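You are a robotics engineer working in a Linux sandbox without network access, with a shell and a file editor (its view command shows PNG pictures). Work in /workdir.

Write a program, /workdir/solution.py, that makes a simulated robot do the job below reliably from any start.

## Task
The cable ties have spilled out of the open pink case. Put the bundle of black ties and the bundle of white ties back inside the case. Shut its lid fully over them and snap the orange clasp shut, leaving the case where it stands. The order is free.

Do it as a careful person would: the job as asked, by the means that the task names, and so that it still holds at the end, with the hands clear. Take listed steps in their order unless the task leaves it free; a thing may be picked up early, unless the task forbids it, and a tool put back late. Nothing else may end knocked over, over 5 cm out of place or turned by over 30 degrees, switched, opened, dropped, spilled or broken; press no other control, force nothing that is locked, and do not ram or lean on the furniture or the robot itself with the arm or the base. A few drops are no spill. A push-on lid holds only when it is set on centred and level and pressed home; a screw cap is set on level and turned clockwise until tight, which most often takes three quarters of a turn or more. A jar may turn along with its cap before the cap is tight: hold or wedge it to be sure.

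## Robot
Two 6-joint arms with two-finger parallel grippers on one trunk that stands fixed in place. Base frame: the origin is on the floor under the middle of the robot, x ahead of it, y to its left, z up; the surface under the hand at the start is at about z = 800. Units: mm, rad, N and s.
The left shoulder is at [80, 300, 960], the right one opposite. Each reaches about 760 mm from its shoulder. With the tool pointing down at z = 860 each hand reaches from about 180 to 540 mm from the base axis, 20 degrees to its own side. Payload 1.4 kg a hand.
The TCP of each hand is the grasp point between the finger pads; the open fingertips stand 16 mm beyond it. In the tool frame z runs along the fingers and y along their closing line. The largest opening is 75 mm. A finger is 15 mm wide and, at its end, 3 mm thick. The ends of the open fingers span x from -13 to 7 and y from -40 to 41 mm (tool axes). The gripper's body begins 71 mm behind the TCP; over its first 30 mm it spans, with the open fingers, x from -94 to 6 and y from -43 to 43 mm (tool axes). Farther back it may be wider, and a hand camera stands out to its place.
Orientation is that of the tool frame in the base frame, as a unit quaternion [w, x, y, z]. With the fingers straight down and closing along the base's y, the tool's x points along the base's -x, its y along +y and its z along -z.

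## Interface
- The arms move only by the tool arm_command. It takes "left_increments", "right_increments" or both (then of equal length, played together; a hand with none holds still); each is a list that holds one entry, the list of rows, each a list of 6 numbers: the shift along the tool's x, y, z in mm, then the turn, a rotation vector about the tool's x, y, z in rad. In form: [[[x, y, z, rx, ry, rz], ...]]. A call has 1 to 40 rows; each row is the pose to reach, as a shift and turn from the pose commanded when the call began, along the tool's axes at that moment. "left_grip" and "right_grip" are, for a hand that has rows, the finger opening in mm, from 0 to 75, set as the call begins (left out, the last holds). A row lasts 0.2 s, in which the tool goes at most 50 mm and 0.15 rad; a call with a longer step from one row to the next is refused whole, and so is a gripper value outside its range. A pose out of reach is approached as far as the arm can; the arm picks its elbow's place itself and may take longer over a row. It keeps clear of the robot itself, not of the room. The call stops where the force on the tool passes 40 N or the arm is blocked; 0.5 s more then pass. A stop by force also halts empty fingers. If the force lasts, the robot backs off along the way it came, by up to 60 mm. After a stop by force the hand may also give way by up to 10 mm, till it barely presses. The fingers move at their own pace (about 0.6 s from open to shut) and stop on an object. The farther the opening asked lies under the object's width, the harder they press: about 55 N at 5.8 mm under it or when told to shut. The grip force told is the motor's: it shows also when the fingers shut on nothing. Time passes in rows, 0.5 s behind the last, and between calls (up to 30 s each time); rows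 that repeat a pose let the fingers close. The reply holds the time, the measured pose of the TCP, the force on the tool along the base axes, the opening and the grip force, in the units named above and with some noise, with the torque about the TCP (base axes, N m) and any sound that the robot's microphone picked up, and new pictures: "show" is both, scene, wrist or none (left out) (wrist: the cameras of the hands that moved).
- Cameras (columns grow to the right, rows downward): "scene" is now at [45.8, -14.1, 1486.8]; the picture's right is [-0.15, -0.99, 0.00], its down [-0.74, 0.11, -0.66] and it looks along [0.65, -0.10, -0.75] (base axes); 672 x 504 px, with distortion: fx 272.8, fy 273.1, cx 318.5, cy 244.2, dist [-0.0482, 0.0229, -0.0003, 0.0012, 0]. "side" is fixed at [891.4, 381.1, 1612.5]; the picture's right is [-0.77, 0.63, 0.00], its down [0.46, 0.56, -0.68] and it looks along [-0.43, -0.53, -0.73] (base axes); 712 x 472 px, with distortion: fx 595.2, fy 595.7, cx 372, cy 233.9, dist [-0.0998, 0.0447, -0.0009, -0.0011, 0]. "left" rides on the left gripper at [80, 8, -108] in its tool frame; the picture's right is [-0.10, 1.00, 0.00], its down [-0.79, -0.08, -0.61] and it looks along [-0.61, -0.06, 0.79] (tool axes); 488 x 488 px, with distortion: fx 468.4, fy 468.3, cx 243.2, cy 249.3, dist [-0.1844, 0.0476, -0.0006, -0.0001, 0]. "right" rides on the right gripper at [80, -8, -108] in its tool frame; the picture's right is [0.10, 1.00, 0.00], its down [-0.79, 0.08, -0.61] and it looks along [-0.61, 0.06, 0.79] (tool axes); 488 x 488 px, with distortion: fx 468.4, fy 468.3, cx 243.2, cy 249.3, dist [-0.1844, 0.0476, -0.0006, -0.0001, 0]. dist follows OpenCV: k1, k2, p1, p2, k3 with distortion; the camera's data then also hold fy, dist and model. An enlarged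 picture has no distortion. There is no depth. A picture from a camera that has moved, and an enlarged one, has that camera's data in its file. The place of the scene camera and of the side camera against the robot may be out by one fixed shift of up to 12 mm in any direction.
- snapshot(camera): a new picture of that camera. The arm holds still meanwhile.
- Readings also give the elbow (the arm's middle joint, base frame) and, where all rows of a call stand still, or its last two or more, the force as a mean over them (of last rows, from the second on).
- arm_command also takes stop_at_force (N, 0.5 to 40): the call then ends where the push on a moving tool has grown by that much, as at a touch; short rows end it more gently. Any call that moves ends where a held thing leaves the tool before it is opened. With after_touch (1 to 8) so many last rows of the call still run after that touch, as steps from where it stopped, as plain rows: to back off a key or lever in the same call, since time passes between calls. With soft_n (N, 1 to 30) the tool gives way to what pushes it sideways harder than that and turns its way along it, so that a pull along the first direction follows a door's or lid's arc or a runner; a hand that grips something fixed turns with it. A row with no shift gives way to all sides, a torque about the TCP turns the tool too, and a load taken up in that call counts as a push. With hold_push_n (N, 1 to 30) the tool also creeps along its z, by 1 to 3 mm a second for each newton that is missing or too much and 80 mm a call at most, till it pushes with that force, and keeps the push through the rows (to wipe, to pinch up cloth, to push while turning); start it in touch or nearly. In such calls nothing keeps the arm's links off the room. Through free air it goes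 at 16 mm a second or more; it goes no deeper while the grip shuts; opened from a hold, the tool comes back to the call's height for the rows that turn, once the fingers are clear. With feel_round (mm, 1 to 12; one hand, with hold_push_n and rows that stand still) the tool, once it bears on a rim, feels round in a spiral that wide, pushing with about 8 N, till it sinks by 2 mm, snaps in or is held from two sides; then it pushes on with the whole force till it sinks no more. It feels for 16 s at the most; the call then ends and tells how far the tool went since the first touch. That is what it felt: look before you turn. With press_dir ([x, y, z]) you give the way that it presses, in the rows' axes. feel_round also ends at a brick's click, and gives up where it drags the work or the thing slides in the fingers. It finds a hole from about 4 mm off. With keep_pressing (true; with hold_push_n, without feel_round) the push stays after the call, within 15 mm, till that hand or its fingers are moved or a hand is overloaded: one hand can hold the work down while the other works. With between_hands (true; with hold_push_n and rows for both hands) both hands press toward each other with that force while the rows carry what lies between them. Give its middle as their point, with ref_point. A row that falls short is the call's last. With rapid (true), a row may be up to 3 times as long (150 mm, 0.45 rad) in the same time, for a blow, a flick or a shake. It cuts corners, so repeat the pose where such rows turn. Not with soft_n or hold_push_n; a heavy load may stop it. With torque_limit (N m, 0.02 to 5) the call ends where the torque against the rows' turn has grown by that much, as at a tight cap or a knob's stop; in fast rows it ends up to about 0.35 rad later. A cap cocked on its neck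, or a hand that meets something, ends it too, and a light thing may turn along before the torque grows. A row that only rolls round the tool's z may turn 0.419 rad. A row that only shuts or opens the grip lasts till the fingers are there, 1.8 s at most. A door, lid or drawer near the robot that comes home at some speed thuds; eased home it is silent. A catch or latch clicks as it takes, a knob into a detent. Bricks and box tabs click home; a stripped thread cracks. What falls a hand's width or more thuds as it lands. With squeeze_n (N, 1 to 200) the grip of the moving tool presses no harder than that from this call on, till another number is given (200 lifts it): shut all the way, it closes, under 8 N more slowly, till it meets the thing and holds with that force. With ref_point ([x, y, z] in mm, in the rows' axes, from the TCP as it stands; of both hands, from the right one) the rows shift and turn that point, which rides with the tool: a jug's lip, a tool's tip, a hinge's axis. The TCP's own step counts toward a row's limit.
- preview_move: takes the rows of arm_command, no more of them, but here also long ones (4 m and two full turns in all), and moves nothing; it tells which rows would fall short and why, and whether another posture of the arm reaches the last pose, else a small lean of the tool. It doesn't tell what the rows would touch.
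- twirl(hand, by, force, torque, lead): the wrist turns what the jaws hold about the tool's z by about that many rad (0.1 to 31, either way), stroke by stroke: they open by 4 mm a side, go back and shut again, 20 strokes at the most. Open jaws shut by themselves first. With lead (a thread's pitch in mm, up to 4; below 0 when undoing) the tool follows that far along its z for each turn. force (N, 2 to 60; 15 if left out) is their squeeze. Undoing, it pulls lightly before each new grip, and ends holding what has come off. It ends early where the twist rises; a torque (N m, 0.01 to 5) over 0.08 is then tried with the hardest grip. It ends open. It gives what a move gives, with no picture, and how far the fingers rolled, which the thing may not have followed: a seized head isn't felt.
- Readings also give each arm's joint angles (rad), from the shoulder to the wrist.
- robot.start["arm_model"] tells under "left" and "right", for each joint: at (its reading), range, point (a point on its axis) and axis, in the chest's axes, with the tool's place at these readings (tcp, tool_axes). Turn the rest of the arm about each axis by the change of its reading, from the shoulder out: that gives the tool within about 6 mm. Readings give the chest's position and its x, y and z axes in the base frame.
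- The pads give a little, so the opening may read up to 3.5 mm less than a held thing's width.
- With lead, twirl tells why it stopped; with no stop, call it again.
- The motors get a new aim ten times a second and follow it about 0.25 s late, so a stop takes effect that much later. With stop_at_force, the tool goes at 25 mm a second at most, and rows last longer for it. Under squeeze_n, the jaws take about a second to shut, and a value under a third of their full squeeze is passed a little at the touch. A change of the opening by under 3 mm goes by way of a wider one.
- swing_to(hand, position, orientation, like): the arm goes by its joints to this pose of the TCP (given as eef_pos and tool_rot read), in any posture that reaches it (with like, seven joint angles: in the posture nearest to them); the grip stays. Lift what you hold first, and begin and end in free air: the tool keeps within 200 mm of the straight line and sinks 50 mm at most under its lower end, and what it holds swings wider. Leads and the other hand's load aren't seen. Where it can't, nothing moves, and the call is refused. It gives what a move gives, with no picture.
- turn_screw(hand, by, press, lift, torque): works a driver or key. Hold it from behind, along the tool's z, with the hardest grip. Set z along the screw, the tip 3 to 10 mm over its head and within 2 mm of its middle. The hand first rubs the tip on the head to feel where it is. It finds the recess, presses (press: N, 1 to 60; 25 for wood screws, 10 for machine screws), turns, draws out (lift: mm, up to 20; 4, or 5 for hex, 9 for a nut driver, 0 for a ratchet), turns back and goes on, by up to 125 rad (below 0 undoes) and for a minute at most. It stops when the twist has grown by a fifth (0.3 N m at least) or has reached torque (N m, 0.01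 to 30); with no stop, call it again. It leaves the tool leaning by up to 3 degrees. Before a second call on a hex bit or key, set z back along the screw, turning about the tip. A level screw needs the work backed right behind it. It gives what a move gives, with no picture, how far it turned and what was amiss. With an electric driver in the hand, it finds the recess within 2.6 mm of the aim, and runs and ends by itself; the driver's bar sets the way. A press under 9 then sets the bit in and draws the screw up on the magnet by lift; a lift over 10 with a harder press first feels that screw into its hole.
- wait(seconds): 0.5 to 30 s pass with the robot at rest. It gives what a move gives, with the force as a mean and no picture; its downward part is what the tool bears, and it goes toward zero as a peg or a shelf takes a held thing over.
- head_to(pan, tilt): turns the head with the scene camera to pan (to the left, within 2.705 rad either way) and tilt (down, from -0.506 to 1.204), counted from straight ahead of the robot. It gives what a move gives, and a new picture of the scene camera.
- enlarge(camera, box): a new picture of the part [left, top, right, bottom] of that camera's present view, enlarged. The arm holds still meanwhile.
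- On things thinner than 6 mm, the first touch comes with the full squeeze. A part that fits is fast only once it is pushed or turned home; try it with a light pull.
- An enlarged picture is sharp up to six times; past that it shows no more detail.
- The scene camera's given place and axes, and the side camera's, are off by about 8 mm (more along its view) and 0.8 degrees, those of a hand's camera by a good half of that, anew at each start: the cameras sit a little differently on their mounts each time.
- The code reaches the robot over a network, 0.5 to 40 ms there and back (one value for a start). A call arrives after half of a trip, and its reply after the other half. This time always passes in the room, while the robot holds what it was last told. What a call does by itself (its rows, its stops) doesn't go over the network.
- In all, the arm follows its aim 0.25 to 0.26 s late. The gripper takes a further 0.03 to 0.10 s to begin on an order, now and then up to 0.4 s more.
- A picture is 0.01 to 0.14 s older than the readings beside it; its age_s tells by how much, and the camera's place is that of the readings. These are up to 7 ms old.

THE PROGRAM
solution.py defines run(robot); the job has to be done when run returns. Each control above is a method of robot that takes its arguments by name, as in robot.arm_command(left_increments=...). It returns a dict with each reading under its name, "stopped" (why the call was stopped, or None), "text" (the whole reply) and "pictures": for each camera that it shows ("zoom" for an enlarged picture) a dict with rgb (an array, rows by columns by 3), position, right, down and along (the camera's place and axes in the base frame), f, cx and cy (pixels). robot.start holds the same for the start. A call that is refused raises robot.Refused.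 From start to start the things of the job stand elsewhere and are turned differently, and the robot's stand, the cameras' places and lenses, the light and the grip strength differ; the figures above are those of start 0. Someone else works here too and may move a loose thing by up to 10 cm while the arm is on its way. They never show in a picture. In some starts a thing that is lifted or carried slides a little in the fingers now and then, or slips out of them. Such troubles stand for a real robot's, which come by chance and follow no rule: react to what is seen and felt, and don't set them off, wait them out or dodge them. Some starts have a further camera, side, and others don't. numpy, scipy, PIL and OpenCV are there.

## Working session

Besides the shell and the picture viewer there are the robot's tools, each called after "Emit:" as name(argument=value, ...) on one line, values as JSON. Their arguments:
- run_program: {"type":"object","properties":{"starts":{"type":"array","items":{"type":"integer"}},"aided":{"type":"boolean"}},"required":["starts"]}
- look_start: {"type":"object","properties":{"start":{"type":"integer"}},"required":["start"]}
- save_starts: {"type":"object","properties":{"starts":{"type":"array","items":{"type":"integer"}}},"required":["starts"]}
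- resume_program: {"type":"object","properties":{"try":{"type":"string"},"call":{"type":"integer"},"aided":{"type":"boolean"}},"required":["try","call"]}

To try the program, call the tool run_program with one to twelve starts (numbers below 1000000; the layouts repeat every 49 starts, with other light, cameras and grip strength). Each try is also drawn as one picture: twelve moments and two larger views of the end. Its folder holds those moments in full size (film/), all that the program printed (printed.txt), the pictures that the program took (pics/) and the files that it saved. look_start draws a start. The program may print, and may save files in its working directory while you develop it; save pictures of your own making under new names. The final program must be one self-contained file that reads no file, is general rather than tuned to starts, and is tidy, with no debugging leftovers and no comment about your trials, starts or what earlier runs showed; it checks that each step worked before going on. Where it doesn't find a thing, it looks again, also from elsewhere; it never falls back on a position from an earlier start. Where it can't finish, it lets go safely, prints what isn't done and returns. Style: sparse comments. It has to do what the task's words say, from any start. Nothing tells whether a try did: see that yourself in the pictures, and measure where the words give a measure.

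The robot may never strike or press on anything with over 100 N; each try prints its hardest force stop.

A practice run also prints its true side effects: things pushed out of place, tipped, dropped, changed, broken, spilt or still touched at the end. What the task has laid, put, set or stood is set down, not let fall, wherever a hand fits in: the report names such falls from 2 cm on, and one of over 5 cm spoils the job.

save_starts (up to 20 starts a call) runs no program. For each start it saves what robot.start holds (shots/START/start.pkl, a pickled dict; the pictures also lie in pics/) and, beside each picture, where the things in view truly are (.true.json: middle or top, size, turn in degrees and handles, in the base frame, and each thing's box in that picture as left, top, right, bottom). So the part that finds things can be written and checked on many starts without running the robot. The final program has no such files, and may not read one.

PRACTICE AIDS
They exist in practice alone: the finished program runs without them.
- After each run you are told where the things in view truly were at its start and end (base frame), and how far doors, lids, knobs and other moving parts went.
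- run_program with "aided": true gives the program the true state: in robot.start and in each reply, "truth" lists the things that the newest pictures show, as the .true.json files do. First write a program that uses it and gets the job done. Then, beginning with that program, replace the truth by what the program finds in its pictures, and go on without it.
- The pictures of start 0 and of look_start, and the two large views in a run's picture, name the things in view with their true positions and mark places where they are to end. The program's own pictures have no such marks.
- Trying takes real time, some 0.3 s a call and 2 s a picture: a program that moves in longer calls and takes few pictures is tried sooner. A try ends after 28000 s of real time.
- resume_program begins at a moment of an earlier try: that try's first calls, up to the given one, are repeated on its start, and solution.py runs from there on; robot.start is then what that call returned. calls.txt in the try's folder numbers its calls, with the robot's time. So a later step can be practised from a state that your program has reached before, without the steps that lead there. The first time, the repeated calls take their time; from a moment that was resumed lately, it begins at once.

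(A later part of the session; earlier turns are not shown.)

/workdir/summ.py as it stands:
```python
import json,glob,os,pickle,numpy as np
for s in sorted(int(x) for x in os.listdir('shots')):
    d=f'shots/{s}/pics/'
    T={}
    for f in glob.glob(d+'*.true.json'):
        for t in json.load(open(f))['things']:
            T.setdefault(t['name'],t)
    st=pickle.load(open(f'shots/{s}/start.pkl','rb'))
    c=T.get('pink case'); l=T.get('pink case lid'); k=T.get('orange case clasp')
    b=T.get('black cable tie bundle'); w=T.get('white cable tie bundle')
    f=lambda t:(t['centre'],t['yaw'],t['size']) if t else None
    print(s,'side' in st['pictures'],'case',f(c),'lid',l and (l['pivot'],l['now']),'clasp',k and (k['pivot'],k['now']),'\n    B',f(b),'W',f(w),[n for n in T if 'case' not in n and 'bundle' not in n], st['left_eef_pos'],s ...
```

```bash
cd /workdir && ls -la && cat kin.py && cat dev.py
```

```text
total 38852
drwxr-xr-x  7 agent agent     4096 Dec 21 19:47 .
drwxr-xr-x 22 root  root      4096 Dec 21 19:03 ..
-rw-r--r--  1 agent agent     2080 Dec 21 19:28 base0.py
-rw-r--r--  1 agent agent     2995 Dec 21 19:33 dev.py
-rw-r--r--  1 agent agent     1001 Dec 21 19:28 exp1.py
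-rw-r--r--  1 agent agent     1103 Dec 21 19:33 exp2.py
-rw-r--r--  1 agent agent 39659238 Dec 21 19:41 fit0.pkl
-rw-r--r--  1 agent agent     6339 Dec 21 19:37 fit0.py
-rw-r--r--  1 agent agent     2968 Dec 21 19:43 fit1.py
-rw-r--r--  1 agent agent     3838 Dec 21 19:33 kin.py
-rw-r--r--  1 agent agent      738 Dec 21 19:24 mont.py
drwxr-xr-x  2 agent agent     4096 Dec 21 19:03 pics
drwxr-xr-x  8 agent agent     4096 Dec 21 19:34 runs
drwxr-xr-x 54 agent agent     4096 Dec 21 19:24 shots
-rw-r--r--  1 agent agent     7936 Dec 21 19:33 solution.py
drwxr-xr-x  3 agent agent     4096 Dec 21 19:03 start0
-rw-r--r--  1 agent agent      764 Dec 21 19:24 summ.py
-rw-r--r--  1 agent agent     1543 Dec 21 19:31 t1.py
-rw-r--r--  1 agent agent      507 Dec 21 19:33 t2.py
-rw-r--r--  1 agent agent      587 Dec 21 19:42 t3.py
-rw-r--r--  1 agent agent     1383 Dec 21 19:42 t4.py
-rw-r--r--  1 agent agent      669 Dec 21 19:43 t5.py
-rw-r--r--  1 agent agent     1585 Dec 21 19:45 t6.py
-rw-r--r--  1 agent agent     1414 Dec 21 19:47 t7.py
drwxr-xr-x  2 agent agent     4096 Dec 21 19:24 v
-rw-r--r--  1 agent agent    14408 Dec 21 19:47 vision.py
import numpy as np
from scipy.spatial.transform import Rotation as Rot

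TABLE = 800.0
UP = np.array([0.0, 0.0, 1.0])
DOWN_TOOL = np.diag([-1.0, 1.0, -1.0])


def rot(v):
    return Rot.from_rotvec(v).as_matrix()


def rotvec(R):
    return Rot.from_matrix(R).as_rotvec()


def quat_matrix(q):
    return Rot.from_quat([q[1], q[2], q[3], q[0]]).as_matrix()


def unit(v):
    v = np.asarray(v, float)
    return v / np.maximum(np.linalg.norm(v, axis=-1, keepdims=True), 1e-9)


def wrap(a):
    return (a + np.pi) % (2 * np.pi) - np.pi


def dot(a, b):
    return (a * b).sum(-1)


class Kinematics:
    """Closed-form kinematics of one arm, with its lengths taken from the robot's own model."""

    def __init__(self, start, side):
        m = start['arm_model'][side]
        used = [0, 1, 3, 4, 5, 6]
        pts = np.array(m['point'], float)[used] + start['chest position']
        axes = unit(np.array(m['axis'], float)[used])
        at = np.array(m['at'])[used]
        self.low, self.high = np.array(m['range'])[used].T
        self.sign = np.sign(axes[0, 2])
        self.base = np.r_[pts[0, :2], pts[1, 2]]
        self.shoulder = np.linalg.norm(pts[1, :2] - pts[0, :2])
        self.upper, self.fore = np.linalg.norm(np.diff(pts[1:4], axis=0), axis=1)
        wrist = pts[5] + axes[5] * dot(pts[4] - pts[5], axes[5])
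        self.link = np.linalg.norm(wrist - pts[3])
        self.wrist = np.array(m['tool_axes']) @ (wrist - m['tcp'] - start['chest position'])
        self.bend = at[2] - np.arccos(dot(unit(pts[2] - pts[1]), unit(pts[3] - pts[2])))

    def forward(self, q):
        """TCP, tool axes, and the elbow, forearm end and wrist points."""
        q = np.asarray(q, float)
        az = self.sign * q[..., 0]
        out = np.stack([np.cos(az), np.sin(az), 0 * az], -1)
        n = np.cross(UP, out)

        def way(pitch):
            return out * np.sin(pitch)[..., None] + UP * np.cos(pitch)[..., None]

        elbow = self.base + self.shoulder * out + self.upper * way(q[..., 1])
        end = elbow + self.fore * way(q[..., 1] + q[..., 2] - self.bend)
        link = way(q[..., 1] + q[..., 2] + q[..., 3])
        wrist = end + self.link * link
        swing = (self.sign * (q[..., 4] - np.pi / 2))[..., None]
        roll = (self.sign * q[..., 5])[..., None]
        z = link * np.cos(swing) - n * np.sin(swing)
        x0 = np.cross(n, link)
        x = x0 * np.cos(roll) + np.cross(z, x0) * np.sin(roll)
        R = np.stack([x, np.cross(z, x), z], -1)
        return wrist - R @ self.wrist, R, np.stack([elbow, end, wrist], -2)

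    def inverse(self, p, R):
        """Joint angles, and the room (rad) left to the nearest limit; below 0 is out of reach."""
        w = p + R @ self.wrist - self.base
        az = np.arctan2(w[..., 1], w[..., 0])
        out = np.stack([np.cos(az), np.sin(az), 0 * az], -1)
        n = np.cross(UP, out)
        x, z = np.broadcast_to(R[..., 0], w.shape), np.broadcast_to(R[..., 2], w.shape)
        side = np.clip(dot(z, n), -1, 1)
        link = unit(z - n * side[..., None])
        x0 = np.cross(n, link)
        roll = np.arctan2(dot(x, np.cross(z, x0)), dot(x, x0))
        end = w - self.link * link
        r, h = dot(end, out) - self.shoulder, end[..., 2]
        c = (r * r + h * h - self.upper ** 2 - self.fore ** 2) / (2 * self.upper * self.fore)
        elbow = np.arccos(np.clip(c, -1, 1))
        q2 = np.arctan2(r, h) - np.arctan2(self.fore * np.sin(elbow), self.upper + self.fore * np.cos(elbow))
        q3 = elbow + self.bend
        q4 = wrap(np.arctan2(dot(link, out), link[..., 2]) - q2 - q3)
        q = np.stack([self.sign * az, q2, q3, q4, np.pi / 2 - self.sign * np.arcsin(side), self.sign * roll], -1)
        room = np.minimum(q - self.low, self.high - q).min(-1) - 0.05
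        return q, np.minimum(room, np.where(c < 1, elbow, 1 - c) - 0.25)
import pickle
def orient(az,tilt,roll,side=0):
    return rot([0,0,az])@rot([0,-tilt,0])@rot([side,0,0])@DOWN_TOOL@rot([0,0,roll])
class Dev:
    def __init__(s,robot):
        s.r=robot; s.last=robot.start; s.log=[('start',None,robot.start)]
        s.cmd={h:s.pose(h) for h in('left','right')}
        s.K={h:Kinematics(robot.start,h) for h in('left','right')} if 'arm_model' in robot.start else None
        s.T={}; s.note(robot.start)
    def note(s,o):
        for t in o.get('truth',[]): s.T[t['name']]=t
    def call(s,name,**kw):
        o=getattr(s.r,name)(**kw); s.log.append((name,kw,o,dict(s.cmd)))
        if 'left_eef_pos' in o: s.last=o
        s.note(o)
        return o
    def pose(s,h): return np.array(s.last[h+'_eef_pos']),quat_matrix(s.last[h+'_tool_rot'])
    def state(s):
        T=s.T
        return 'case %s %s %s lid %s clasp %s'%(T['pink case']['centre'],T['pink case']['yaw'],T['pink case']['tilt'],T['pink case lid']['now'],T.get('orange case clasp',{}).get('now'))
    def rows(s,h,poses,hold=0,grip=None,**kw):
        p0,R0=s.cmd[h]
        rows=[[float(v) for v in np.r_[R0.T@(p-p0),rotvec(R0.T@R)]] for p,R in poses]
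        rows+=[rows[-1]]*hold
        kw[h+'_increments']=[rows]
        if grip is not None: kw[h+'_grip']=grip
        p,R=s.cmd[h]=poses[-1]
        o=s.call('arm_command',**kw)
        pm,Rm=s.pose(h)
        extra={k:v for k,v in o.items() if k not in s.r.start and k not in('truth','pictures') and 'mean force' not in k and 'allow a turn' not in k}
        print(len(s.log)-1,h[0],'t',o['time_s'],'cmd',p.round(1),'err',(pm-p).round(1),'rot',np.degrees(rotvec(Rm@R.T)).round(1),'F',o.get(h+'_mean force',o[h+'_contact_force']),'gap',o[h+'_finger_gap'],o['stopped'] or '',extra or '',s.state() if s.T else '')
        return o
    def move(s,h,p,R=None,step=30,**kw):
        p0,R0=s.cmd[h]; p=np.array(p,float); R=R0 if R is None else R
        d=p-p0; w=rotvec(R0.T@R)
        n=int(max(1,np.ceil(np.linalg.norm(d)/step),np.ceil(np.linalg.norm(w)/0.13)))
        return s.rows(h,[(p0+d*(i+1)/n,R0@rot(w*(i+1)/n)) for i in range(n)],**kw)
    def jmove(s,h,p,R,**kw):
        K=s.K[h]; q0,_=K.inverse(*s.cmd[h]); q1,room=K.inverse(np.array(p,float),R)
        if room<0: print('unreachable',p,room,q1); return None
        for n in range(1,38):
            P,Q,_=K.forward(np.linspace(q0,q1,n+1))
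            if np.linalg.norm(np.diff(P,axis=0),axis=1).max()<40 and max(np.linalg.norm(rotvec(a.T@b)) for a,b in zip(Q,Q[1:]))<0.14: break
        return s.rows(h,list(zip(P[1:],Q[1:])),**kw)
    def zoom(s,cam,X,r):
        p=s.r.start['pictures'][cam]
        d=np.array(X)-p['position']; z=d@p['along']
        u,v=p['cx']+p['f']*(d@p['right'])/z, p['cy']+p['f']*(d@p['down'])/z
        h=r*p['f']/z; H,W=p['rgb'].shape[:2]
        b=[int(np.clip(u-h,0,W-9)),int(np.clip(v-h,0,H-9)),int(np.clip(u+h,9,W)),int(np.clip(v+h,9,H))]
        return s.call('enlarge',camera=cam,box=b)
    def save(s): pickle.dump(s.log,open('log.pkl','wb'))
```

```bash
cd /workdir && cat vision.py && cat t7.py && cat mont.py && cat exp2.py
```

```text
import copy
import cv2
import numpy as np
from kin import *


def solve(residual, sigma, scales, steps=6):
    """Robust Gauss-Newton for offsets from zero, with priors sigma; each scale narrows what counts as an inlier."""
    sigma = np.asarray(sigma, float)
    free = np.flatnonzero(sigma > 0)
    x = np.zeros(len(sigma))
    nudge = np.minimum(sigma, 1.0) * 0.01
    for scale in scales:
        for _ in range(steps):
            r = residual(x)
            J = np.stack([(residual(x + nudge[i] * (np.arange(len(x)) == i)) - r) / nudge[i] for i in free], 1)
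            w = 1 / (1 + (r / scale) ** 2) ** 2 / scale ** 2
            H = J.T @ (J * w[:, None]) + np.diag(sigma[free] ** -2)
            step = -np.linalg.solve(H, J.T @ (w * r) + x[free] / sigma[free] ** 2)
            x[free] += step
            if np.abs(J @ step).mean() < 0.03 * scale:
                break
    return x


def sample(image, uv):
    uv = uv.astype(np.float32)
    return cv2.remap(image.astype(np.float32), uv[..., 0], uv[..., 1], cv2.INTER_LINEAR)


def ramp(v, low, high):
    return np.clip((v - low) / (high - low), 0, 1)


class View:
    """A picture with its camera, and its pixels sorted by colour."""

    def __init__(self, pic):
        self.rgb = cv2.GaussianBlur(pic['rgb'].astype(np.float32), (0, 0), 0.7)
        self.size = np.array(self.rgb.shape[1::-1])
        self.p = np.array(pic['position'], float)
        self.R = Rot.from_matrix(np.array([pic['right'], pic['down'], pic['along']], float).T).as_matrix()
        self.K = np.array([[pic['f'], 0, pic['cx']], [0, pic.get('fy', pic['f']), pic['cy']], [0, 0, 1]])
        self.dist = np.array(pic.get('dist', np.zeros(5)), float)
        self.hidden = np.zeros(self.rgb.shape[:2], np.uint8)
        r, g, b = np.moveaxis(self.rgb, -1, 0)
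        total = r + g + b + 15
        self.blueness, self.redness, self.yellowness = (b - r) / total, (r - g) / total, (g - b) / total
        self.blue = (self.blueness > 0.125) & (b > g)
        self.warm = (self.redness > 0.06) & (self.blueness < -0.02) & (r > 50)
        self.orange = self.warm & (self.yellowness > 0.08)
        self.light = total / (np.median(total[self.blue]) if self.blue.sum() > 500 else 330)

    def moved(self, turn, shift):
        other = copy.copy(self)
        other.R, other.p = turn @ self.R, self.p + shift
        return other

    def flat(self, uv):
        uv = np.asarray(uv, float).reshape(-1, 1, 2)
        if not len(uv):
            return np.zeros((0, 2))
        return cv2.undistortPointsIter(uv, self.K, self.dist, None, None, (3, 20, 1e-8)).reshape(-1, 2)

    def pixels(self, points):
        c = (np.asarray(points, float) - self.p) @ self.R
        n = c[..., :2] / np.maximum(c[..., 2:], 1.0)
        r2 = np.minimum(dot(n, n), 1.0 if self.dist[0] < -0.12 else 4.0)[..., None]
        k1, k2, p1, p2, k3 = self.dist
        n = n * (1 + r2 * (k1 + r2 * (k2 + r2 * k3)) + 2 * (n @ [p2, p1])[..., None]) + r2 * [p2, p1]
        return np.clip(n * self.K[[0, 1], [0, 1]] + self.K[:2, 2], -9000, 9000)

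    def on_plane(self, uv, z):
        n = self.flat(uv)
        rays = np.c_[n, np.ones(len(n))] @ self.R.T
        return self.p + rays * ((z - self.p[2]) / np.minimum(rays[:, 2:], -0.05))

    def hide(self, solids, grow=9):
        mask = np.zeros_like(self.hidden)
        for v in solids:
            cv2.fillConvexPoly(mask, cv2.convexHull(self.pixels(v).astype(np.int32)), 1)
        self.hidden = self.hidden | cv2.dilate(mask, np.ones((grow, grow), np.uint8))


def outline(view, inside, outside, channel):
    """Sub-pixel points where the one mask borders on the other."""
    mask = cv2.morphologyEx(inside.astype(np.uint8), cv2.MORPH_OPEN, np.ones((3, 3), np.uint8))
    rings = [c[:, 0] for c in cv2.findContours(mask, cv2.RETR_LIST, cv2.CHAIN_APPROX_NONE)[0] if len(c) > 60]
    if not rings:
        return np.zeros((0, 2))
    uv = np.concatenate(rings)
    uv = uv[::max(2, len(uv) // 900)]
    soft = cv2.GaussianBlur(mask.astype(np.float32), (0, 0), 1.5)
    normal = -unit(np.stack([cv2.Sobel(soft, -1, *d)[uv[:, 1], uv[:, 0]] for d in ((1, 0), (0, 1))], -1))
    t = np.arange(-4, 4.1, 0.5)
    across = uv[:, None] + normal[:, None] * t[:, None]
    good = (sample(outside, across)[:, -2:].min(1) > 0.5) & (sample(mask, across)[:, 0] > 0.5)
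    good &= view.hidden[uv[:, 1], uv[:, 0]] == 0
    drop = np.maximum(-np.diff(sample(channel, across), axis=1), 0) ** 2
    offset = drop @ (t[1:] - 0.25) / (drop.sum(1) + 1e-6)
    return view.flat((uv + normal * offset[:, None])[good])


def outside_by(solids, R, t, points):
    """Signed distance of picture points from the joint silhouette of convex solids."""
    best = np.full(len(points), np.inf)
    for v in solids:
        c = v @ R.T + t
        n = c[:, :2] / np.maximum(c[:, 2:], 5)
        hull = n[cv2.convexHull((n * 1000).astype(np.float32), returnPoints=False)[:, 0]]
        edge = np.roll(hull, -1, 0) - hull
        normal = unit(edge[:, ::-1] * [1, -1])
        best = np.minimum(best, (points @ normal.T - dot(hull, normal)).max(1))
    return best


def block(xs, ys, zs):
    return np.array([(x, y, z) for x in xs for y in ys for z in zs], float)


def slab(half_x, half_y, zs, radius, bevels):
    a = np.linspace(0, np.pi / 2, 4)
    layers = ((zs[0], bevels[0]), (zs[0] + bevels[0], 0), (zs[1] - bevels[1], 0), (zs[1], bevels[1]))
    return np.concatenate([np.c_[sx * (half_x - radius + (radius - inset) * np.cos(a)),
                                 sy * (half_y - radius + (radius - inset) * np.sin(a)), z + 0 * a]
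                           for z, inset in layers for sx in (-1, 1) for sy in (-1, 1)])


class Case:
    """The case's own frame: origin on the table under its middle, x toward the clasp, y toward the lid's hinge."""
    HINGE = np.array([0.0, 58.0, 36.0])
    PIVOT = np.array([98.0, 0.0, 16.0])
    LID_OPEN, CLASP_OPEN = np.radians([110, 70])
    BODY = [slab(95, 55, (0, 36), 12, (4.7, 1.3)), block((-64, -36), (56, 60), (34, 38)),
            block((36, 64), (56, 60), (34, 38))]
    LID = [slab(96.5, 56.5, (36.4, 44.6), 3.4, (1.7, 1.7)), block((-17.5, 17.5), (-68.5, -50), (38.6, 43.4)),
           block((90, 103.6), (-14.8, 14.8), (37.4, 42.1))]
    CLASP = [block((96, 100), (-16, 16), (14, 18)), block((98, 108), (-12.7, 12.7), (18.8, 19.6)),
             block((105.5, 108.1), (-12.7, 12.7), (19.6, 47.3)), block((98.8, 108.1), (-12.7, 12.7), (43.4, 47.3))]

    def __init__(self, xy, yaw, lid=LID_OPEN, clasp=CLASP_OPEN):
        self.p, self.yaw, self.lid, self.clasp = np.array([xy[0], xy[1], TABLE]), yaw, lid, clasp
        self.R = rot([0, 0, yaw])

    def changed(self, x):
        return Case(self.p[:2] + x[:2], self.yaw + x[2], self.lid + x[3], self.clasp + x[4])

    def world(self, v):
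        return np.asarray(v, float) @ self.R.T + self.p

    def local(self, v):
        return (v - self.p) @ self.R

    def on_lid(self, v, angle=None):
        turn = rot([-(self.lid if angle is None else angle), 0, 0])
        return self.world((np.asarray(v, float) - self.HINGE) @ turn.T + self.HINGE)

    def on_clasp(self, v, angle=None):
        turn = rot([0, self.clasp if angle is None else angle, 0])
        return self.world((np.asarray(v, float) - self.PIVOT) @ turn.T + self.PIVOT)

    def pink(self):
        return [self.world(v) for v in self.BODY] + [self.on_lid(v) for v in self.LID]

    def orange(self):
        return [self.on_clasp(v) for v in self.CLASP]


def fit_case(view, case, camera, loose, scales=(12, 4, 1.2)):
    """Fits the case's outline. camera: how far its turn and place may be off; loose: likewise the case's place,
    turn, lid and clasp. Gives the corrected view, the case, and the length (mm) and share of outline that agrees."""
    r, g, b = np.moveaxis(view.rgb, -1, 0)
    rim = outline(view, view.warm, view.blue, r - b)
    seam = outline(view, view.orange, view.warm & ~view.orange, g - b)
    distance = np.linalg.norm(case.p - view.p)

    def residual(x):
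        seen, c = view.moved(rot(x[:3]), x[3:6]), case.changed(x[6:])
        R, t = seen.R.T, -seen.R.T @ seen.p
        clasp = outside_by(c.orange(), R, t, np.r_[rim, seam])
        return distance * np.r_[np.minimum(outside_by(c.pink(), R, t, rim), clasp[:len(rim)]), clasp[len(rim):]]

    near = np.abs(residual(np.zeros(11))) < 6 * scales[0]
    rim, seam = rim[near[:len(rim)]], seam[near[len(rim):]]
    if len(rim) < 30:
        return view, case, 0, 0.0
    x = solve(residual, [camera[0]] * 3 + [camera[1]] * 3 + [loose[0], *loose], scales)
    miss = np.abs(residual(x))[:len(rim)]
    agree = miss < 1.5
    length = 4 * len(np.unique(np.floor(rim[agree] * distance / 4), axis=0))
    return view.moved(rot(x[:3]), x[3:6]), case.changed(x[6:]), length, agree.sum() / max(1, (miss < 25).sum())


def guess_cases(view, lids):
    """Rough poses of the case, best first, from the largest pink patch."""
    pink = view.warm & (view.yellowness < 0.04) & (view.light > 0.45)
    pink = cv2.morphologyEx(pink.astype(np.uint8), cv2.MORPH_OPEN, np.ones((5, 5), np.uint8))
    count, labels, stats, _ = cv2.connectedComponentsWithStats(cv2.dilate(pink, np.ones((11, 11), np.uint8)))
    if count < 2:
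        return []
    patch = (labels == 1 + np.argmax(stats[1:, 4])) & (pink > 0)
    middle = view.on_plane(np.argwhere(patch).mean(0)[::-1], TABLE + 40)[0]
    clasp = cv2.morphologyEx(view.orange.astype(np.uint8), cv2.MORPH_OPEN, np.ones((3, 3), np.uint8)) > 0

    def drawn(solids):
        blank = copy.copy(view)
        blank.hidden = np.zeros_like(view.hidden)
        blank.hide(solids, 1)
        return (blank.hidden > 0) & (view.hidden == 0)

    found = []
    for lid in lids:
        for yaw in np.radians(np.arange(0, 360, 10)):
            case = Case(middle, yaw, lid)
            for _ in range(2):
                mask = drawn(case.pink())
                if mask.any():
                    shift = middle - view.on_plane(np.argwhere(mask).mean(0)[::-1], TABLE + 40)[0]
                    case = Case(case.p + shift, yaw, lid)
            mask = drawn(case.pink())
            reach = drawn([case.world(block((90, 135), (-25, 25), (0, 45)))])
            found.append(((mask & patch).sum() / (mask | patch).sum() + 0.05 * ((reach & clasp).sum() > 15), case))
    return [c for score, c in sorted(found, key=lambda f: -f[0]) if score > 0.4]


FINGER_RIM = np.array([(7.7, 6.5, -5), (7.7, 2.7, 16), (7.7, 0, 16), (-3, 0, 16), (-21, 0, -4)])


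def fingertips(view, tcp, R, gap):
    """Where the two fingertips show in a hand camera's picture; None if they do not stand out."""
    grad = np.stack([cv2.Sobel(view.rgb, -1, 1, 0), cv2.Sobel(view.rgb, -1, 0, 1)], -1) / 8
    shifts = np.stack(np.meshgrid(np.arange(-45, 46.0), np.arange(-45, 46.0)), -1)
    found = []
    for side in (-1, 1):
        corners = view.pixels(tcp + ((FINGER_RIM + [0, gap / 2, 0]) * [1, side, 1]) @ R.T)
        score, count = 0, 0
        for a, b in zip(corners, corners[1:]):
            normal = unit((b - a)[::-1] * [1, -1])
            strength = np.tanh(np.linalg.norm(grad @ normal, axis=-1) / 25)
            strength -= 0.5 * np.tanh(np.linalg.norm(grad @ unit(b - a), axis=-1) / 25)
            for uv in np.linspace(a, b, int(np.linalg.norm(b - a) / 2) + 3)[1:-1]:
                score, count = score + sample(strength, shifts + uv), count + 1
        fine = cv2.resize(score / count, None, fx=5, fy=5, interpolation=cv2.INTER_CUBIC)
        if fine.max() < 0.3:
            return None
        found.append(corners[2] + (np.array(np.unravel_index(fine.argmax(), fine.shape))[::-1] - 2) / 5 - 45)
    return view.flat(found)


def mount_error(view, tcp, R, gap):
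    """Turn and shift, in tool axes, that put a hand camera where its own fingertips say it is."""
    seen = fingertips(view, tcp, R, gap)
    if seen is None:
        return None
    tips = (FINGER_RIM[2] + [0, gap / 2, 0]) * [[1, -1, 1], [1, 1, 1]]

    def residual(x):
        c = (tips - R.T @ (view.p - tcp) - x[3:]) @ rot(x[:3]) @ R.T @ view.R
        return ((c[:, :2] / c[:, 2:] - seen) * view.K[0, 0]).ravel()

    x = solve(residual, [0.005] * 3 + [4] * 3, (40, 5, 0.6))
    return x if np.abs(residual(x)).max() < 1.5 and np.abs(x[3:]).max() < 14 else None


class Bundle:
    HALF, HEIGHT = 69.5, 12.0

    def __init__(self, p, yaw, score=1.0):
        self.p, self.yaw, self.score = np.array(p, float), yaw, score
        self.axis = np.array([np.cos(yaw), np.sin(yaw), 0])

    def points(self, n=7):
        return self.p + np.linspace(-self.HALF, self.HALF, n)[:, None] * self.axis


def bundle_kernel(yaw, cell):
    g = np.arange(-round(88 / cell), round(88 / cell) + 1) * cell
    x, y = np.meshgrid(g, g)
    s, t = np.abs(x * np.cos(yaw) + y * np.sin(yaw)), np.abs(y * np.cos(yaw) - x * np.sin(yaw))
    out = np.maximum(t - (5.0 + 7.5 * s / Bundle.HALF), s - Bundle.HALF)
    inner, ring = ramp(out, 1, -1), ramp(out, 1, 5) * ramp(out, 14, 10)
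    return (inner / inner.sum() - ring / ring.sum()).astype(np.float32) / 2


def find_bundle(view, colour, centre, radius, z=TABLE + 6, allowed=None):
    """The best match for a bundle of that colour lying level at height z within radius of centre."""
    grey = ramp(view.blueness, 0.19, 0.11) * ramp(np.abs(view.redness), 0.11, 0.07) * ramp(view.yellowness, 0.2, 0.1)
    like = grey * (ramp(view.light, 0.75, 0.5) if colour == 'black' else ramp(view.light, 0.85, 1.15))
    evidence = (2 * like - 1) * (view.hidden == 0)

    def match(middle, reach, cell, yaws, allowed=None):
        n, rim = int(reach / cell), round(88 / cell)
        g = np.arange(-n - rim, n + rim + 1) * cell
        grid = np.stack([*np.meshgrid(g + middle[0], g + middle[1]), np.full((len(g),) * 2, z)], -1)
        blur = 0.4 * cell * view.K[0, 0] / np.linalg.norm(np.r_[middle[:2], z] - view.p)
        top = sample(cv2.GaussianBlur(evidence, (0, 0), blur), view.pixels(grid))
        grid = grid[rim:-rim, rim:-rim]
        scores = np.stack([cv2.matchTemplate(top, bundle_kernel(a, cell), cv2.TM_CCORR) for a in yaws])
        if allowed:
            scores[:, ~allowed(grid)] = -1
        k, i, j = np.unravel_index(scores.argmax(), scores.shape)
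        return Bundle(grid[i, j], yaws[k], scores.max())

    rough = match(centre, radius, 3.0, np.radians(np.arange(0, 180, 6)), allowed)
    return match(rough.p, 9, 1.0, rough.yaw + np.radians(np.arange(-6, 6.1, 1)))
from vision import *
import os,json,pickle,time,glob
np.set_printoptions(suppress=True,linewidth=200)
X=[]
for s in sorted(map(int,os.listdir('shots'))):
    st=pickle.load(open(f'shots/{s}/start.pkl','rb'))
    T={}
    for f in glob.glob(f'shots/{s}/pics/*.true.json'):
        for t in json.load(open(f))['things']: T[t['name']]=t
    t0=time.time()
    v=View(st['pictures']['scene'])
    G=guess_cases(v,[Case.LID_OPEN]); t1=time.time()
    res=[fit_case(v,g,(0.012,9),(30,.3,.1,.1),(15,5,2)) for g in G[:3]]
    v2,c,ln,sh=max(res,key=lambda r:r[2]*r[3]); t2=time.time()
    tc=T['pink case']; off=c.p[:2]-tc['centre'][:2]
    out=f"{s} {off.round(0)} {np.degrees(wrap(c.yaw-np.radians(tc['yaw']))):.1f} lid {np.degrees(c.lid):.0f} len {ln} {sh:.2f}"
    v2.hide(c.pink(),3)
    for col in('black','white'):
        b=find_bundle(v2,col,[520,30],330,allowed=lambda g:(g[...,0]>240)&(g[...,0]<800)); tb=T[col+' cable tie bundle']
        out+=f" | {(b.p[:2]-tb['centre'][:2]-off).round(0)} {np.degrees(wrap(2*(b.yaw-np.radians(tb['yaw'])))/2):.0f} s{b.score:.2f}"
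    for h in('left','right'):
        x=mount_error(View(st['pictures'][h]),np.array(st[h+'_eef_pos']),quat_matrix(st[h+'_tool_rot']),st[h+'_finger_gap'])
        out+=' '+str(None if x is None else x[3:].round(0))
        if x is not None: X.append(x)
    print(out)
print(t1-t0,t2-t1,time.time()-t2,np.mean(X,0).round(3),np.std(X,0).round(3))
import sys,cv2,numpy as np
def mont(files,out,cols,scale=1.0,labels=None,crop=None):
    ims=[]
    for i,f in enumerate(files):
        im=cv2.imread(f) if isinstance(f,str) else f
        if crop: im=im[crop[1]:crop[3],crop[0]:crop[2]]
        im=cv2.resize(im,None,fx=scale,fy=scale,interpolation=cv2.INTER_AREA if scale<1 else cv2.INTER_CUBIC)
        if labels: cv2.putText(im,str(labels[i]),(4,18),cv2.FONT_HERSHEY_SIMPLEX,0.6,(0,255,255),2)
        ims.append(im)
    h=max(i.shape[0] for i in ims); w=max(i.shape[1] for i in ims)
    rows=-(-len(ims)//cols)
    M=np.zeros((rows*h,cols*w,3),np.uint8)
    for k,im in enumerate(ims):
        r,c=divmod(k,cols); M[r*h:r*h+im.shape[0],c*w:c*w+im.shape[1]]=im
    cv2.imwrite(out,M)
def run(robot):
    D=Dev(robot)
    c=np.array(D.T['pink case']['centre']); yaw=np.radians(D.T['pink case']['yaw'])
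    for cam in('scene','side'): D.zoom(cam,c+[0,0,30],130)
    rng=np.random.default_rng(1)
    for h in('right','left'):
        K=D.K[h]; p0,R0=D.cmd[h]
        D.move(h,p0+[0,0,90],hold=0)
        az=np.arctan2(*(c-K.base)[[1,0]])
        home=K.base*[1,1,0]+[330,0,1050]
        D.jmove(h,home,orient(0,0.5,0))
        n=0
        for tilt,roll,side in ((.2,0,0),(.5,0,0),(.5,.8,0),(.7,1.57,0),(.5,1.57,.4),(.5,0,.5),(.5,0,-.5),(.5,-.8,0),(.7,-1.57,0),(.4,-1.57,-.4),(.3,0,0)):
            R=orient(az,tilt,roll,side)
            for dist in (150,170,200,230,260):
                p=c+[0,0,20]-R@np.array([-0.61,0,0.79])*dist*.6-R[:,2]*dist*.45
                low=min(p[2],(p+R@[80,0,-108])[2],(p+R@[0,40,16])[2],(p+R@[0,-40,16])[2])
                if low>975 and K.inverse(p,R)[1]>0.03: break
            else: print('skip',tilt,roll,side); continue
            D.jmove(h,p,R,hold=2,show='wrist',grip=75 if n%3 else 40); n+=1
        D.jmove(h,home,orient(0,0.5,0))
    D.save()
```

```bash
cd /workdir && python summ.py 2>&1 | head -60; ls runs v
```

```text
0 True case ([621.0, -216.0, 818.0], -49.0, [190.0, 110.0, 36.0]) lid ([665.0, -178.0, 836.0], 110.0) clasp ([686.0, -290.0, 816.0], 70.0) 
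    B ([351.0, -72.0, 806.0], -103.0, [139.0, 26.0, 12.0]) W ([589.0, -25.0, 806.0], -6.0, [139.0, 26.0, 12.0]) ['wound stator', 'green pen'] [392.7, 302.3, 889.6] [396.8, -299.1, 884.6]
1 True case ([583.0, 24.0, 818.0], -28.0, [190.0, 110.0, 36.0]) lid ([610.0, 75.0, 836.0], 110.0) clasp ([670.0, -22.0, 816.0], 70.0) 
    B ([377.0, 193.0, 806.0], -59.0, [139.0, 26.0, 12.0]) W ([591.0, 147.0, 806.0], 3.0, [139.0, 26.0, 12.0]) ['wound stator', 'green pen'] [398.4, 297.7, 886.4] [398.6, -302.9, 884.5]
2 True case ([613.0, -176.0, 818.0], -169.0, [190.0, 110.0, 36.0]) lid ([624.0, -233.0, 836.0], 110.0) clasp ([516.0, -194.0, 816.0], 70.0) 
    B ([344.0, -11.0, 806.0], -92.0, [139.0, 26.0, 12.0]) W ([518.0, -38.0, 806.0], 0.0, [139.0, 26.0, 12.0]) ['wound stator', 'green pen'] [393.9, 299.9, 890.0] [395.2, -302.7, 884.6]
3 True case ([406.0, -106.0, 818.0], -25.0, [190.0, 110.0, 36.0]) lid ([430.0, -53.0, 836.0], 110.0) clasp ([495.0, -147.0, 816.0], 70.0) 
    B ([388.0, 84.0, 806.0], -75.0, [139.0, 26.0, 12.0]) W ([693.0, 112.0, 806.0], 30.0, [139.0, 26.0, 12.0]) ['wound stator', 'green pen', 'tally book'] [398.0, 299.5, 884.8] [307.7, -302.3, 884.4]
4 True case ([576.0, -12.0, 818.0], 169.0, [190.0, 110.0, 36.0]) lid ([565.0, -69.0, 836.0], 110.0) clasp ([479.0, 6.0, 816.0], 70.0) 
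    B ([414.0, 81.0, 806.0], 67.0, [139.0, 26.0, 12.0]) W ([574.0, 127.0, 806.0], -38.0, [139.0, 26.0, 12.0]) ['green pen', 'wound stator'] [397.6, 297.7, 885.3] [398.4, -299.8, 884.7]
5 True case ([590.0, -187.0, 818.0], -114.0, [190.0, 110.0, 36.0]) lid ([643.0, -211.0, 836.0], 110.0) clasp ([550.0, -277.0, 816.0], 70.0) 
    B ([423.0, 109.0, 806.0], 158.0, [139.0, 26.0, 12.0]) W ([687.0, 56.0, 806.0], 178.0, [139.0, 26.0, 12.0]) ['green pen', 'wound stator'] [395.6, 299.6, 887.0] [397.6, -297.6, 884.3]
6 True case ([468.0, -166.0, 818.0], 78.0, [190.0, 110.0, 36.0]) lid ([411.0, -154.0, 836.0], 110.0) clasp ([489.0, -70.0, 816.0], 70.0) 
    B ([263.0, -50.0, 806.0], 90.0, [139.0, 26.0, 12.0]) W ([620.0, 9.0, 806.0], -19.0, [139.0, 26.0, 12.0]) ['wound stator', 'green pen'] [399.3, 300.4, 886.1] [484.7, -197.0, 876.5]
7 True case ([510.0, -26.0, 818.0], 173.0, [190.0, 110.0, 36.0]) lid ([503.0, -84.0, 836.0], 110.0) clasp ([412.0, -14.0, 816.0], 70.0) 
    B ([366.0, 132.0, 806.0], 10.0, [139.0, 26.0, 12.0]) W ([723.0, 48.0, 806.0], 153.0, [139.0, 26.0, 12.0]) ['wound stator', 'green pen'] [397.1, 300.7, 884.6] [305.5, -300.1, 884.1]
8 True case ([509.0, -42.0, 818.0], -154.0, [190.0, 110.0, 36.0]) lid ([535.0, -94.0, 836.0], 110.0) clasp ([421.0, -86.0, 816.0], 70.0) 
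    B ([302.0, 59.0, 806.0], 74.0, [139.0, 26.0, 12.0]) W ([532.0, 119.0, 806.0], 3.0, [139.0, 26.0, 12.0]) ['wound stator', 'green pen'] [397.9, 297.4, 885.4] [398.2, -303.2, 884.6]
9 True case ([625.0, -76.0, 818.0], -117.0, [190.0, 110.0, 36.0]) lid ([677.0, -103.0, 836.0], 110.0) clasp ([580.0, -164.0, 816.0], 70.0) 
    B ([462.0, 54.0, 806.0], -125.0, [139.0, 26.0, 12.0]) W ([585.0, 124.0, 806.0], -86.0, [139.0, 26.0, 12.0]) ['wound stator', 'green pen'] [398.1, 300.5, 886.0] [398.5, -300.6, 885.1]
10 True case ([713.0, -153.0, 818.0], 168.0, [190.0, 110.0, 36.0]) lid ([701.0, -210.0, 836.0], 110.0) clasp ([617.0, -132.0, 816.0], 70.0) 
    B ([365.0, 11.0, 806.0], -138.0, [139.0, 26.0, 12.0]) W ([617.0, -15.0, 806.0], 34.0, [139.0, 26.0, 12.0]) ['wound stator', 'green pen'] [397.5, 297.6, 885.6] [399.3, -303.0, 884.6]
11 True case ([449.0, -87.0, 818.0], -157.0, [190.0, 110.0, 36.0]) lid ([472.0, -140.0, 836.0], 110.0) clasp ([359.0, -126.0, 816.0], 70.0) 
    B ([394.0, 136.0, 806.0], 37.0, [139.0, 26.0, 12.0]) W ([636.0, 41.0, 806.0], -77.0, [139.0, 26.0, 12.0]) ['wound stator', 'green pen'] [397.1, 299.5, 885.9] [397.4, -299.9, 885.1]
12 True case ([513.0, -144.0, 818.0], 104.0, [190.0, 110.0, 36.0]) lid ([457.0, -158.0, 836.0], 110.0) clasp ([489.0, -49.0, 816.0], 70.0) 
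    B ([309.0, -65.0, 806.0], 68.0, [139.0, 26.0, 12.0]) W ([514.0, 13.0, 806.0], 0.0, [139.0, 26.0, 12.0]) ['wound stator', 'green pen'] [397.5, 299.9, 885.2] [306.8, -299.9, 884.1]
13 True case ([586.0, -164.0, 818.0], 51.0, [190.0, 110.0, 36.0]) lid ([541.0, -127.0, 836.0], 110.0) clasp ([649.0, -88.0, 816.0], 70.0) 
    B ([417.0, 90.0, 806.0], -143.0, [139.0, 26.0, 12.0]) W ([716.0, 82.0, 806.0], 74.0, [139.0, 26.0, 12.0]) ['wound stator', 'green pen'] [397.4, 302.2, 884.8] [398.9, -303.0, 884.7]
14 True case ([463.0, -115.0, 818.0], 165.0, [190.0, 110.0, 36.0]) lid ([448.0, -171.0, 836.0], 110.0) clasp ([368.0, -90.0, 816.0], 70.0) 
    B ([372.0, 209.0, 806.0], 72.0, [139.0, 26.0, 12.0]) W ([501.0, 87.0, 806.0], 70.0, [139.0, 26.0, 12.0]) ['wound stator', 'green pen', 'tally book'] [398.0, 301.5, 884.3] [307.7, -302.2, 884.3]
15 True case ([589.0, -83.0, 818.0], -98.0, [190.0, 110.0, 36.0]) lid ([646.0, -91.0, 836.0], 110.0) clasp ([575.0, -181.0, 816.0], 70.0) 
    B ([318.0, 52.0, 806.0], -71.0, [139.0, 26.0, 12.0]) W ([555.0, 155.0, 806.0], -158.0, [139.0, 26.0, 12.0]) ['wound stator', 'green pen', 'tally book'] [397.9, 299.0, 884.9] [306.9, -299.6, 884.5]
16 True case ([642.0, 36.0, 818.0], -166.0, [190.0, 110.0, 36.0]) lid ([656.0, -20.0, 836.0], 110.0) clasp ([546.0, 13.0, 816.0], 70.0) 
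    B ([488.0, 212.0, 806.0], 83.0, [139.0, 26.0, 12.0]) W ([631.0, 236.0, 806.0], 41.0, [139.0, 26.0, 12.0]) ['wound stator', 'green pen'] [397.9, 299.7, 885.1] [306.3, -297.9, 884.5]
17 True case ([622.0, -4.0, 818.0], 79.0, [190.0, 110.0, 36.0]) lid ([565.0, 7.0, 836.0], 110.0) clasp ([640.0, 93.0, 816.0], 70.0) 
    B ([405.0, 91.0, 806.0], -166.0, [139.0, 26.0, 12.0]) W ([597.0, 206.0, 806.0], 2.0, [139.0, 26.0, 12.0]) ['wound stator', 'green pen'] [397.0, 300.5, 885.3] [397.9, -300.2, 884.3]
19 True case ([652.0, -156.0, 818.0], 70.0, [190.0, 110.0, 36.0]) lid ([598.0, -136.0, 836.0], 110.0) clasp ([686.0, -64.0, 816.0], 70.0) 
    B ([385.0, 0.0, 806.0], 50.0, [139.0, 26.0, 12.0]) W ([688.0, -9.0, 806.0], 180.0, [139.0, 26.0, 12.0]) ['wound stator', 'green pen'] [396.1, 303.3, 886.7] [398.2, -302.4, 884.5]
20 True case ([692.0, -195.0, 818.0], 93.0, [190.0, 110.0, 36.0]) lid ([634.0, -198.0, 836.0], 110.0) clasp ([687.0, -97.0, 816.0], 70.0) 
    B ([360.0, 64.0, 806.0], 5.0, [139.0, 26.0, 12.0]) W ([575.0, -29.0, 806.0], -86.0, [139.0, 26.0, 12.0]) ['wound stator', 'green pen'] [397.3, 300.5, 885.8] [398.7, -300.2, 884.4]
21 True case ([447.0, -39.0, 818.0], -179.0, [190.0, 110.0, 36.0]) lid ([448.0, -97.0, 836.0], 110.0) clasp ([349.0, -41.0, 816.0], 70.0) 
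    B ([380.0, 215.0, 806.0], -144.0, [139.0, 26.0, 12.0]) W ([646.0, 122.0, 806.0], 171.0, [139.0, 26.0, 12.0]) ['wound stator', 'green pen'] [397.3, 299.7, 886.2] [308.6, -302.2, 885.0]
22 True case ([514.0, -115.0, 818.0], -159.0, [190.0, 110.0, 36.0]) lid ([535.0, -169.0, 836.0], 110.0) clasp ([422.0, -150.0, 816.0], 70.0) 
    B ([453.0, 84.0, 806.0], -69.0, [139.0, 26.0, 12.0]) W ([727.0, 21.0, 806.0], -136.0, [139.0, 26.0, 12.0]) ['green pen', 'wound stator'] [396.4, 300.5, 884.9] [306.1, -300.1, 884.3]
23 True case ([645.0, -211.0, 818.0], -10.0, [190.0, 110.0, 36.0]) lid ([655.0, -154.0, 836.0], 110.0) clasp ([742.0, -229.0, 816.0], 70.0) 
    B ([335.0, -136.0, 806.0], -133.0, [139.0, 26.0, 12.0]) W ([480.0, -93.0, 806.0], -77.0, [139.0, 26.0, 12.0]) ['wound stator', 'green pen'] [393.0, 300.7, 885.2] [305.1, -299.2, 883.9]
24 True case ([528.0, -28.0, 818.0], -39.0, [190.0, 110.0, 36.0]) lid ([564.0, 17.0, 836.0], 110.0) clasp ([605.0, -89.0, 816.0], 70.0) 
    B ([387.0, 140.0, 806.0], 37.0, [139.0, 26.0, 12.0]) W ([590.0, 131.0, 806.0], -173.0, [139.0, 26.0, 12.0]) ['wound stator', 'green pen'] [396.6, 297.2, 885.5] [398.5, -299.4, 885.3]
25 True case ([620.0, -163.0, 818.0], -1.0, [190.0, 110.0, 36.0]) lid ([621.0, -105.0, 836.0], 110.0) clasp ([718.0, -164.0, 816.0], 70.0) 
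    B ([438.0, -15.0, 806.0], -9.0, [139.0, 26.0, 12.0]) W ([690.0, 34.0, 806.0], -109.0, [139.0, 26.0, 12.0]) ['wound stator', 'green pen'] [397.8, 303.4, 885.3] [396.0, -302.4, 884.7]
26 True case ([503.0, -84.0, 818.0], -8.0, [190.0, 110.0, 36.0]) lid ([512.0, -27.0, 836.0], 110.0) clasp ([600.0, -99.0, 816.0], 70.0) 
    B ([367.0, 202.0, 806.0], 98.0, [139.0, 26.0, 12.0]) W ([568.0, 143.0, 806.0], 88.0, [139.0, 26.0, 12.0]) ['wound stator', 'green pen'] [396.9, 297.3, 884.9] [399.8, -299.5, 884.5]
27 True case ([408.0, -151.0, 818.0], -93.0, [190.0, 110.0, 36.0]) lid ([466.0, -154.0, 836.0], 110.0) clasp ([403.0, -249.0, 816.0], 70.0) 
    B ([368.0, 5.0, 806.0], -20.0, [139.0, 26.0, 12.0]) W ([603.0, 8.0, 806.0], 36.0, [139.0, 26.0, 12.0]) ['wound stator', 'green pen', 'tally book'] [399.1, 301.2, 885.1] [398.3, -298.1, 884.1]
28 True case ([441.0, -106.0, 818.0], -91.0, [190.0, 110.0, 36.0]) lid ([499.0, -107.0, 836.0], 110.0) clasp ([439.0, -204.0, 816.0], 70.0) 
    B ([298.0, 90.0, 806.0], -18.0, [139.0, 26.0, 12.0]) W ([590.0, 19.0, 806.0], -29.0, [139.0, 26.0, 12.0]) ['wound stator', 'green pen', 'tally book'] [397.9, 298.8, 885.3] [303.1, -299.3, 884.4]
29 True case ([524.0, 14.0, 818.0], -90.0, [190.0, 110.0, 36.0]) lid ([582.0, 14.0, 836.0], 110.0) clasp ([524.0, -84.0, 816.0], 70.0) 
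    B ([391.0, 233.0, 806.0], -3.0, [139.0, 26.0, 12.0]) W ([623.0, 266.0, 806.0], -42.0, [139.0, 26.0, 12.0]) ['wound stator', 'green pen'] [395.8, 299.1, 887.0] [306.3, -298.1, 884.2]
30 True case ([529.0, -152.0, 818.0], -159.0, [190.0, 110.0, 36.0]) lid ([549.0, -207.0, 836.0], 109.9) clasp ([437.0, -187.0, 816.0], 70.0) 
    B ([306.0, -2.0, 806.0], 92.0, [139.0, 26.0, 12.0]) W ([538.0, -4.0, 806.0], 29.0, [139.0, 26.0, 12.0]) ['wound stator', 'green pen'] [398.2, 299.2, 887.5] [398.6, -298.8, 885.8]
runs:
004_start20
004_start4
005_start4
006_start24
006_start4
006_start46

v:
a.png
b.png
```

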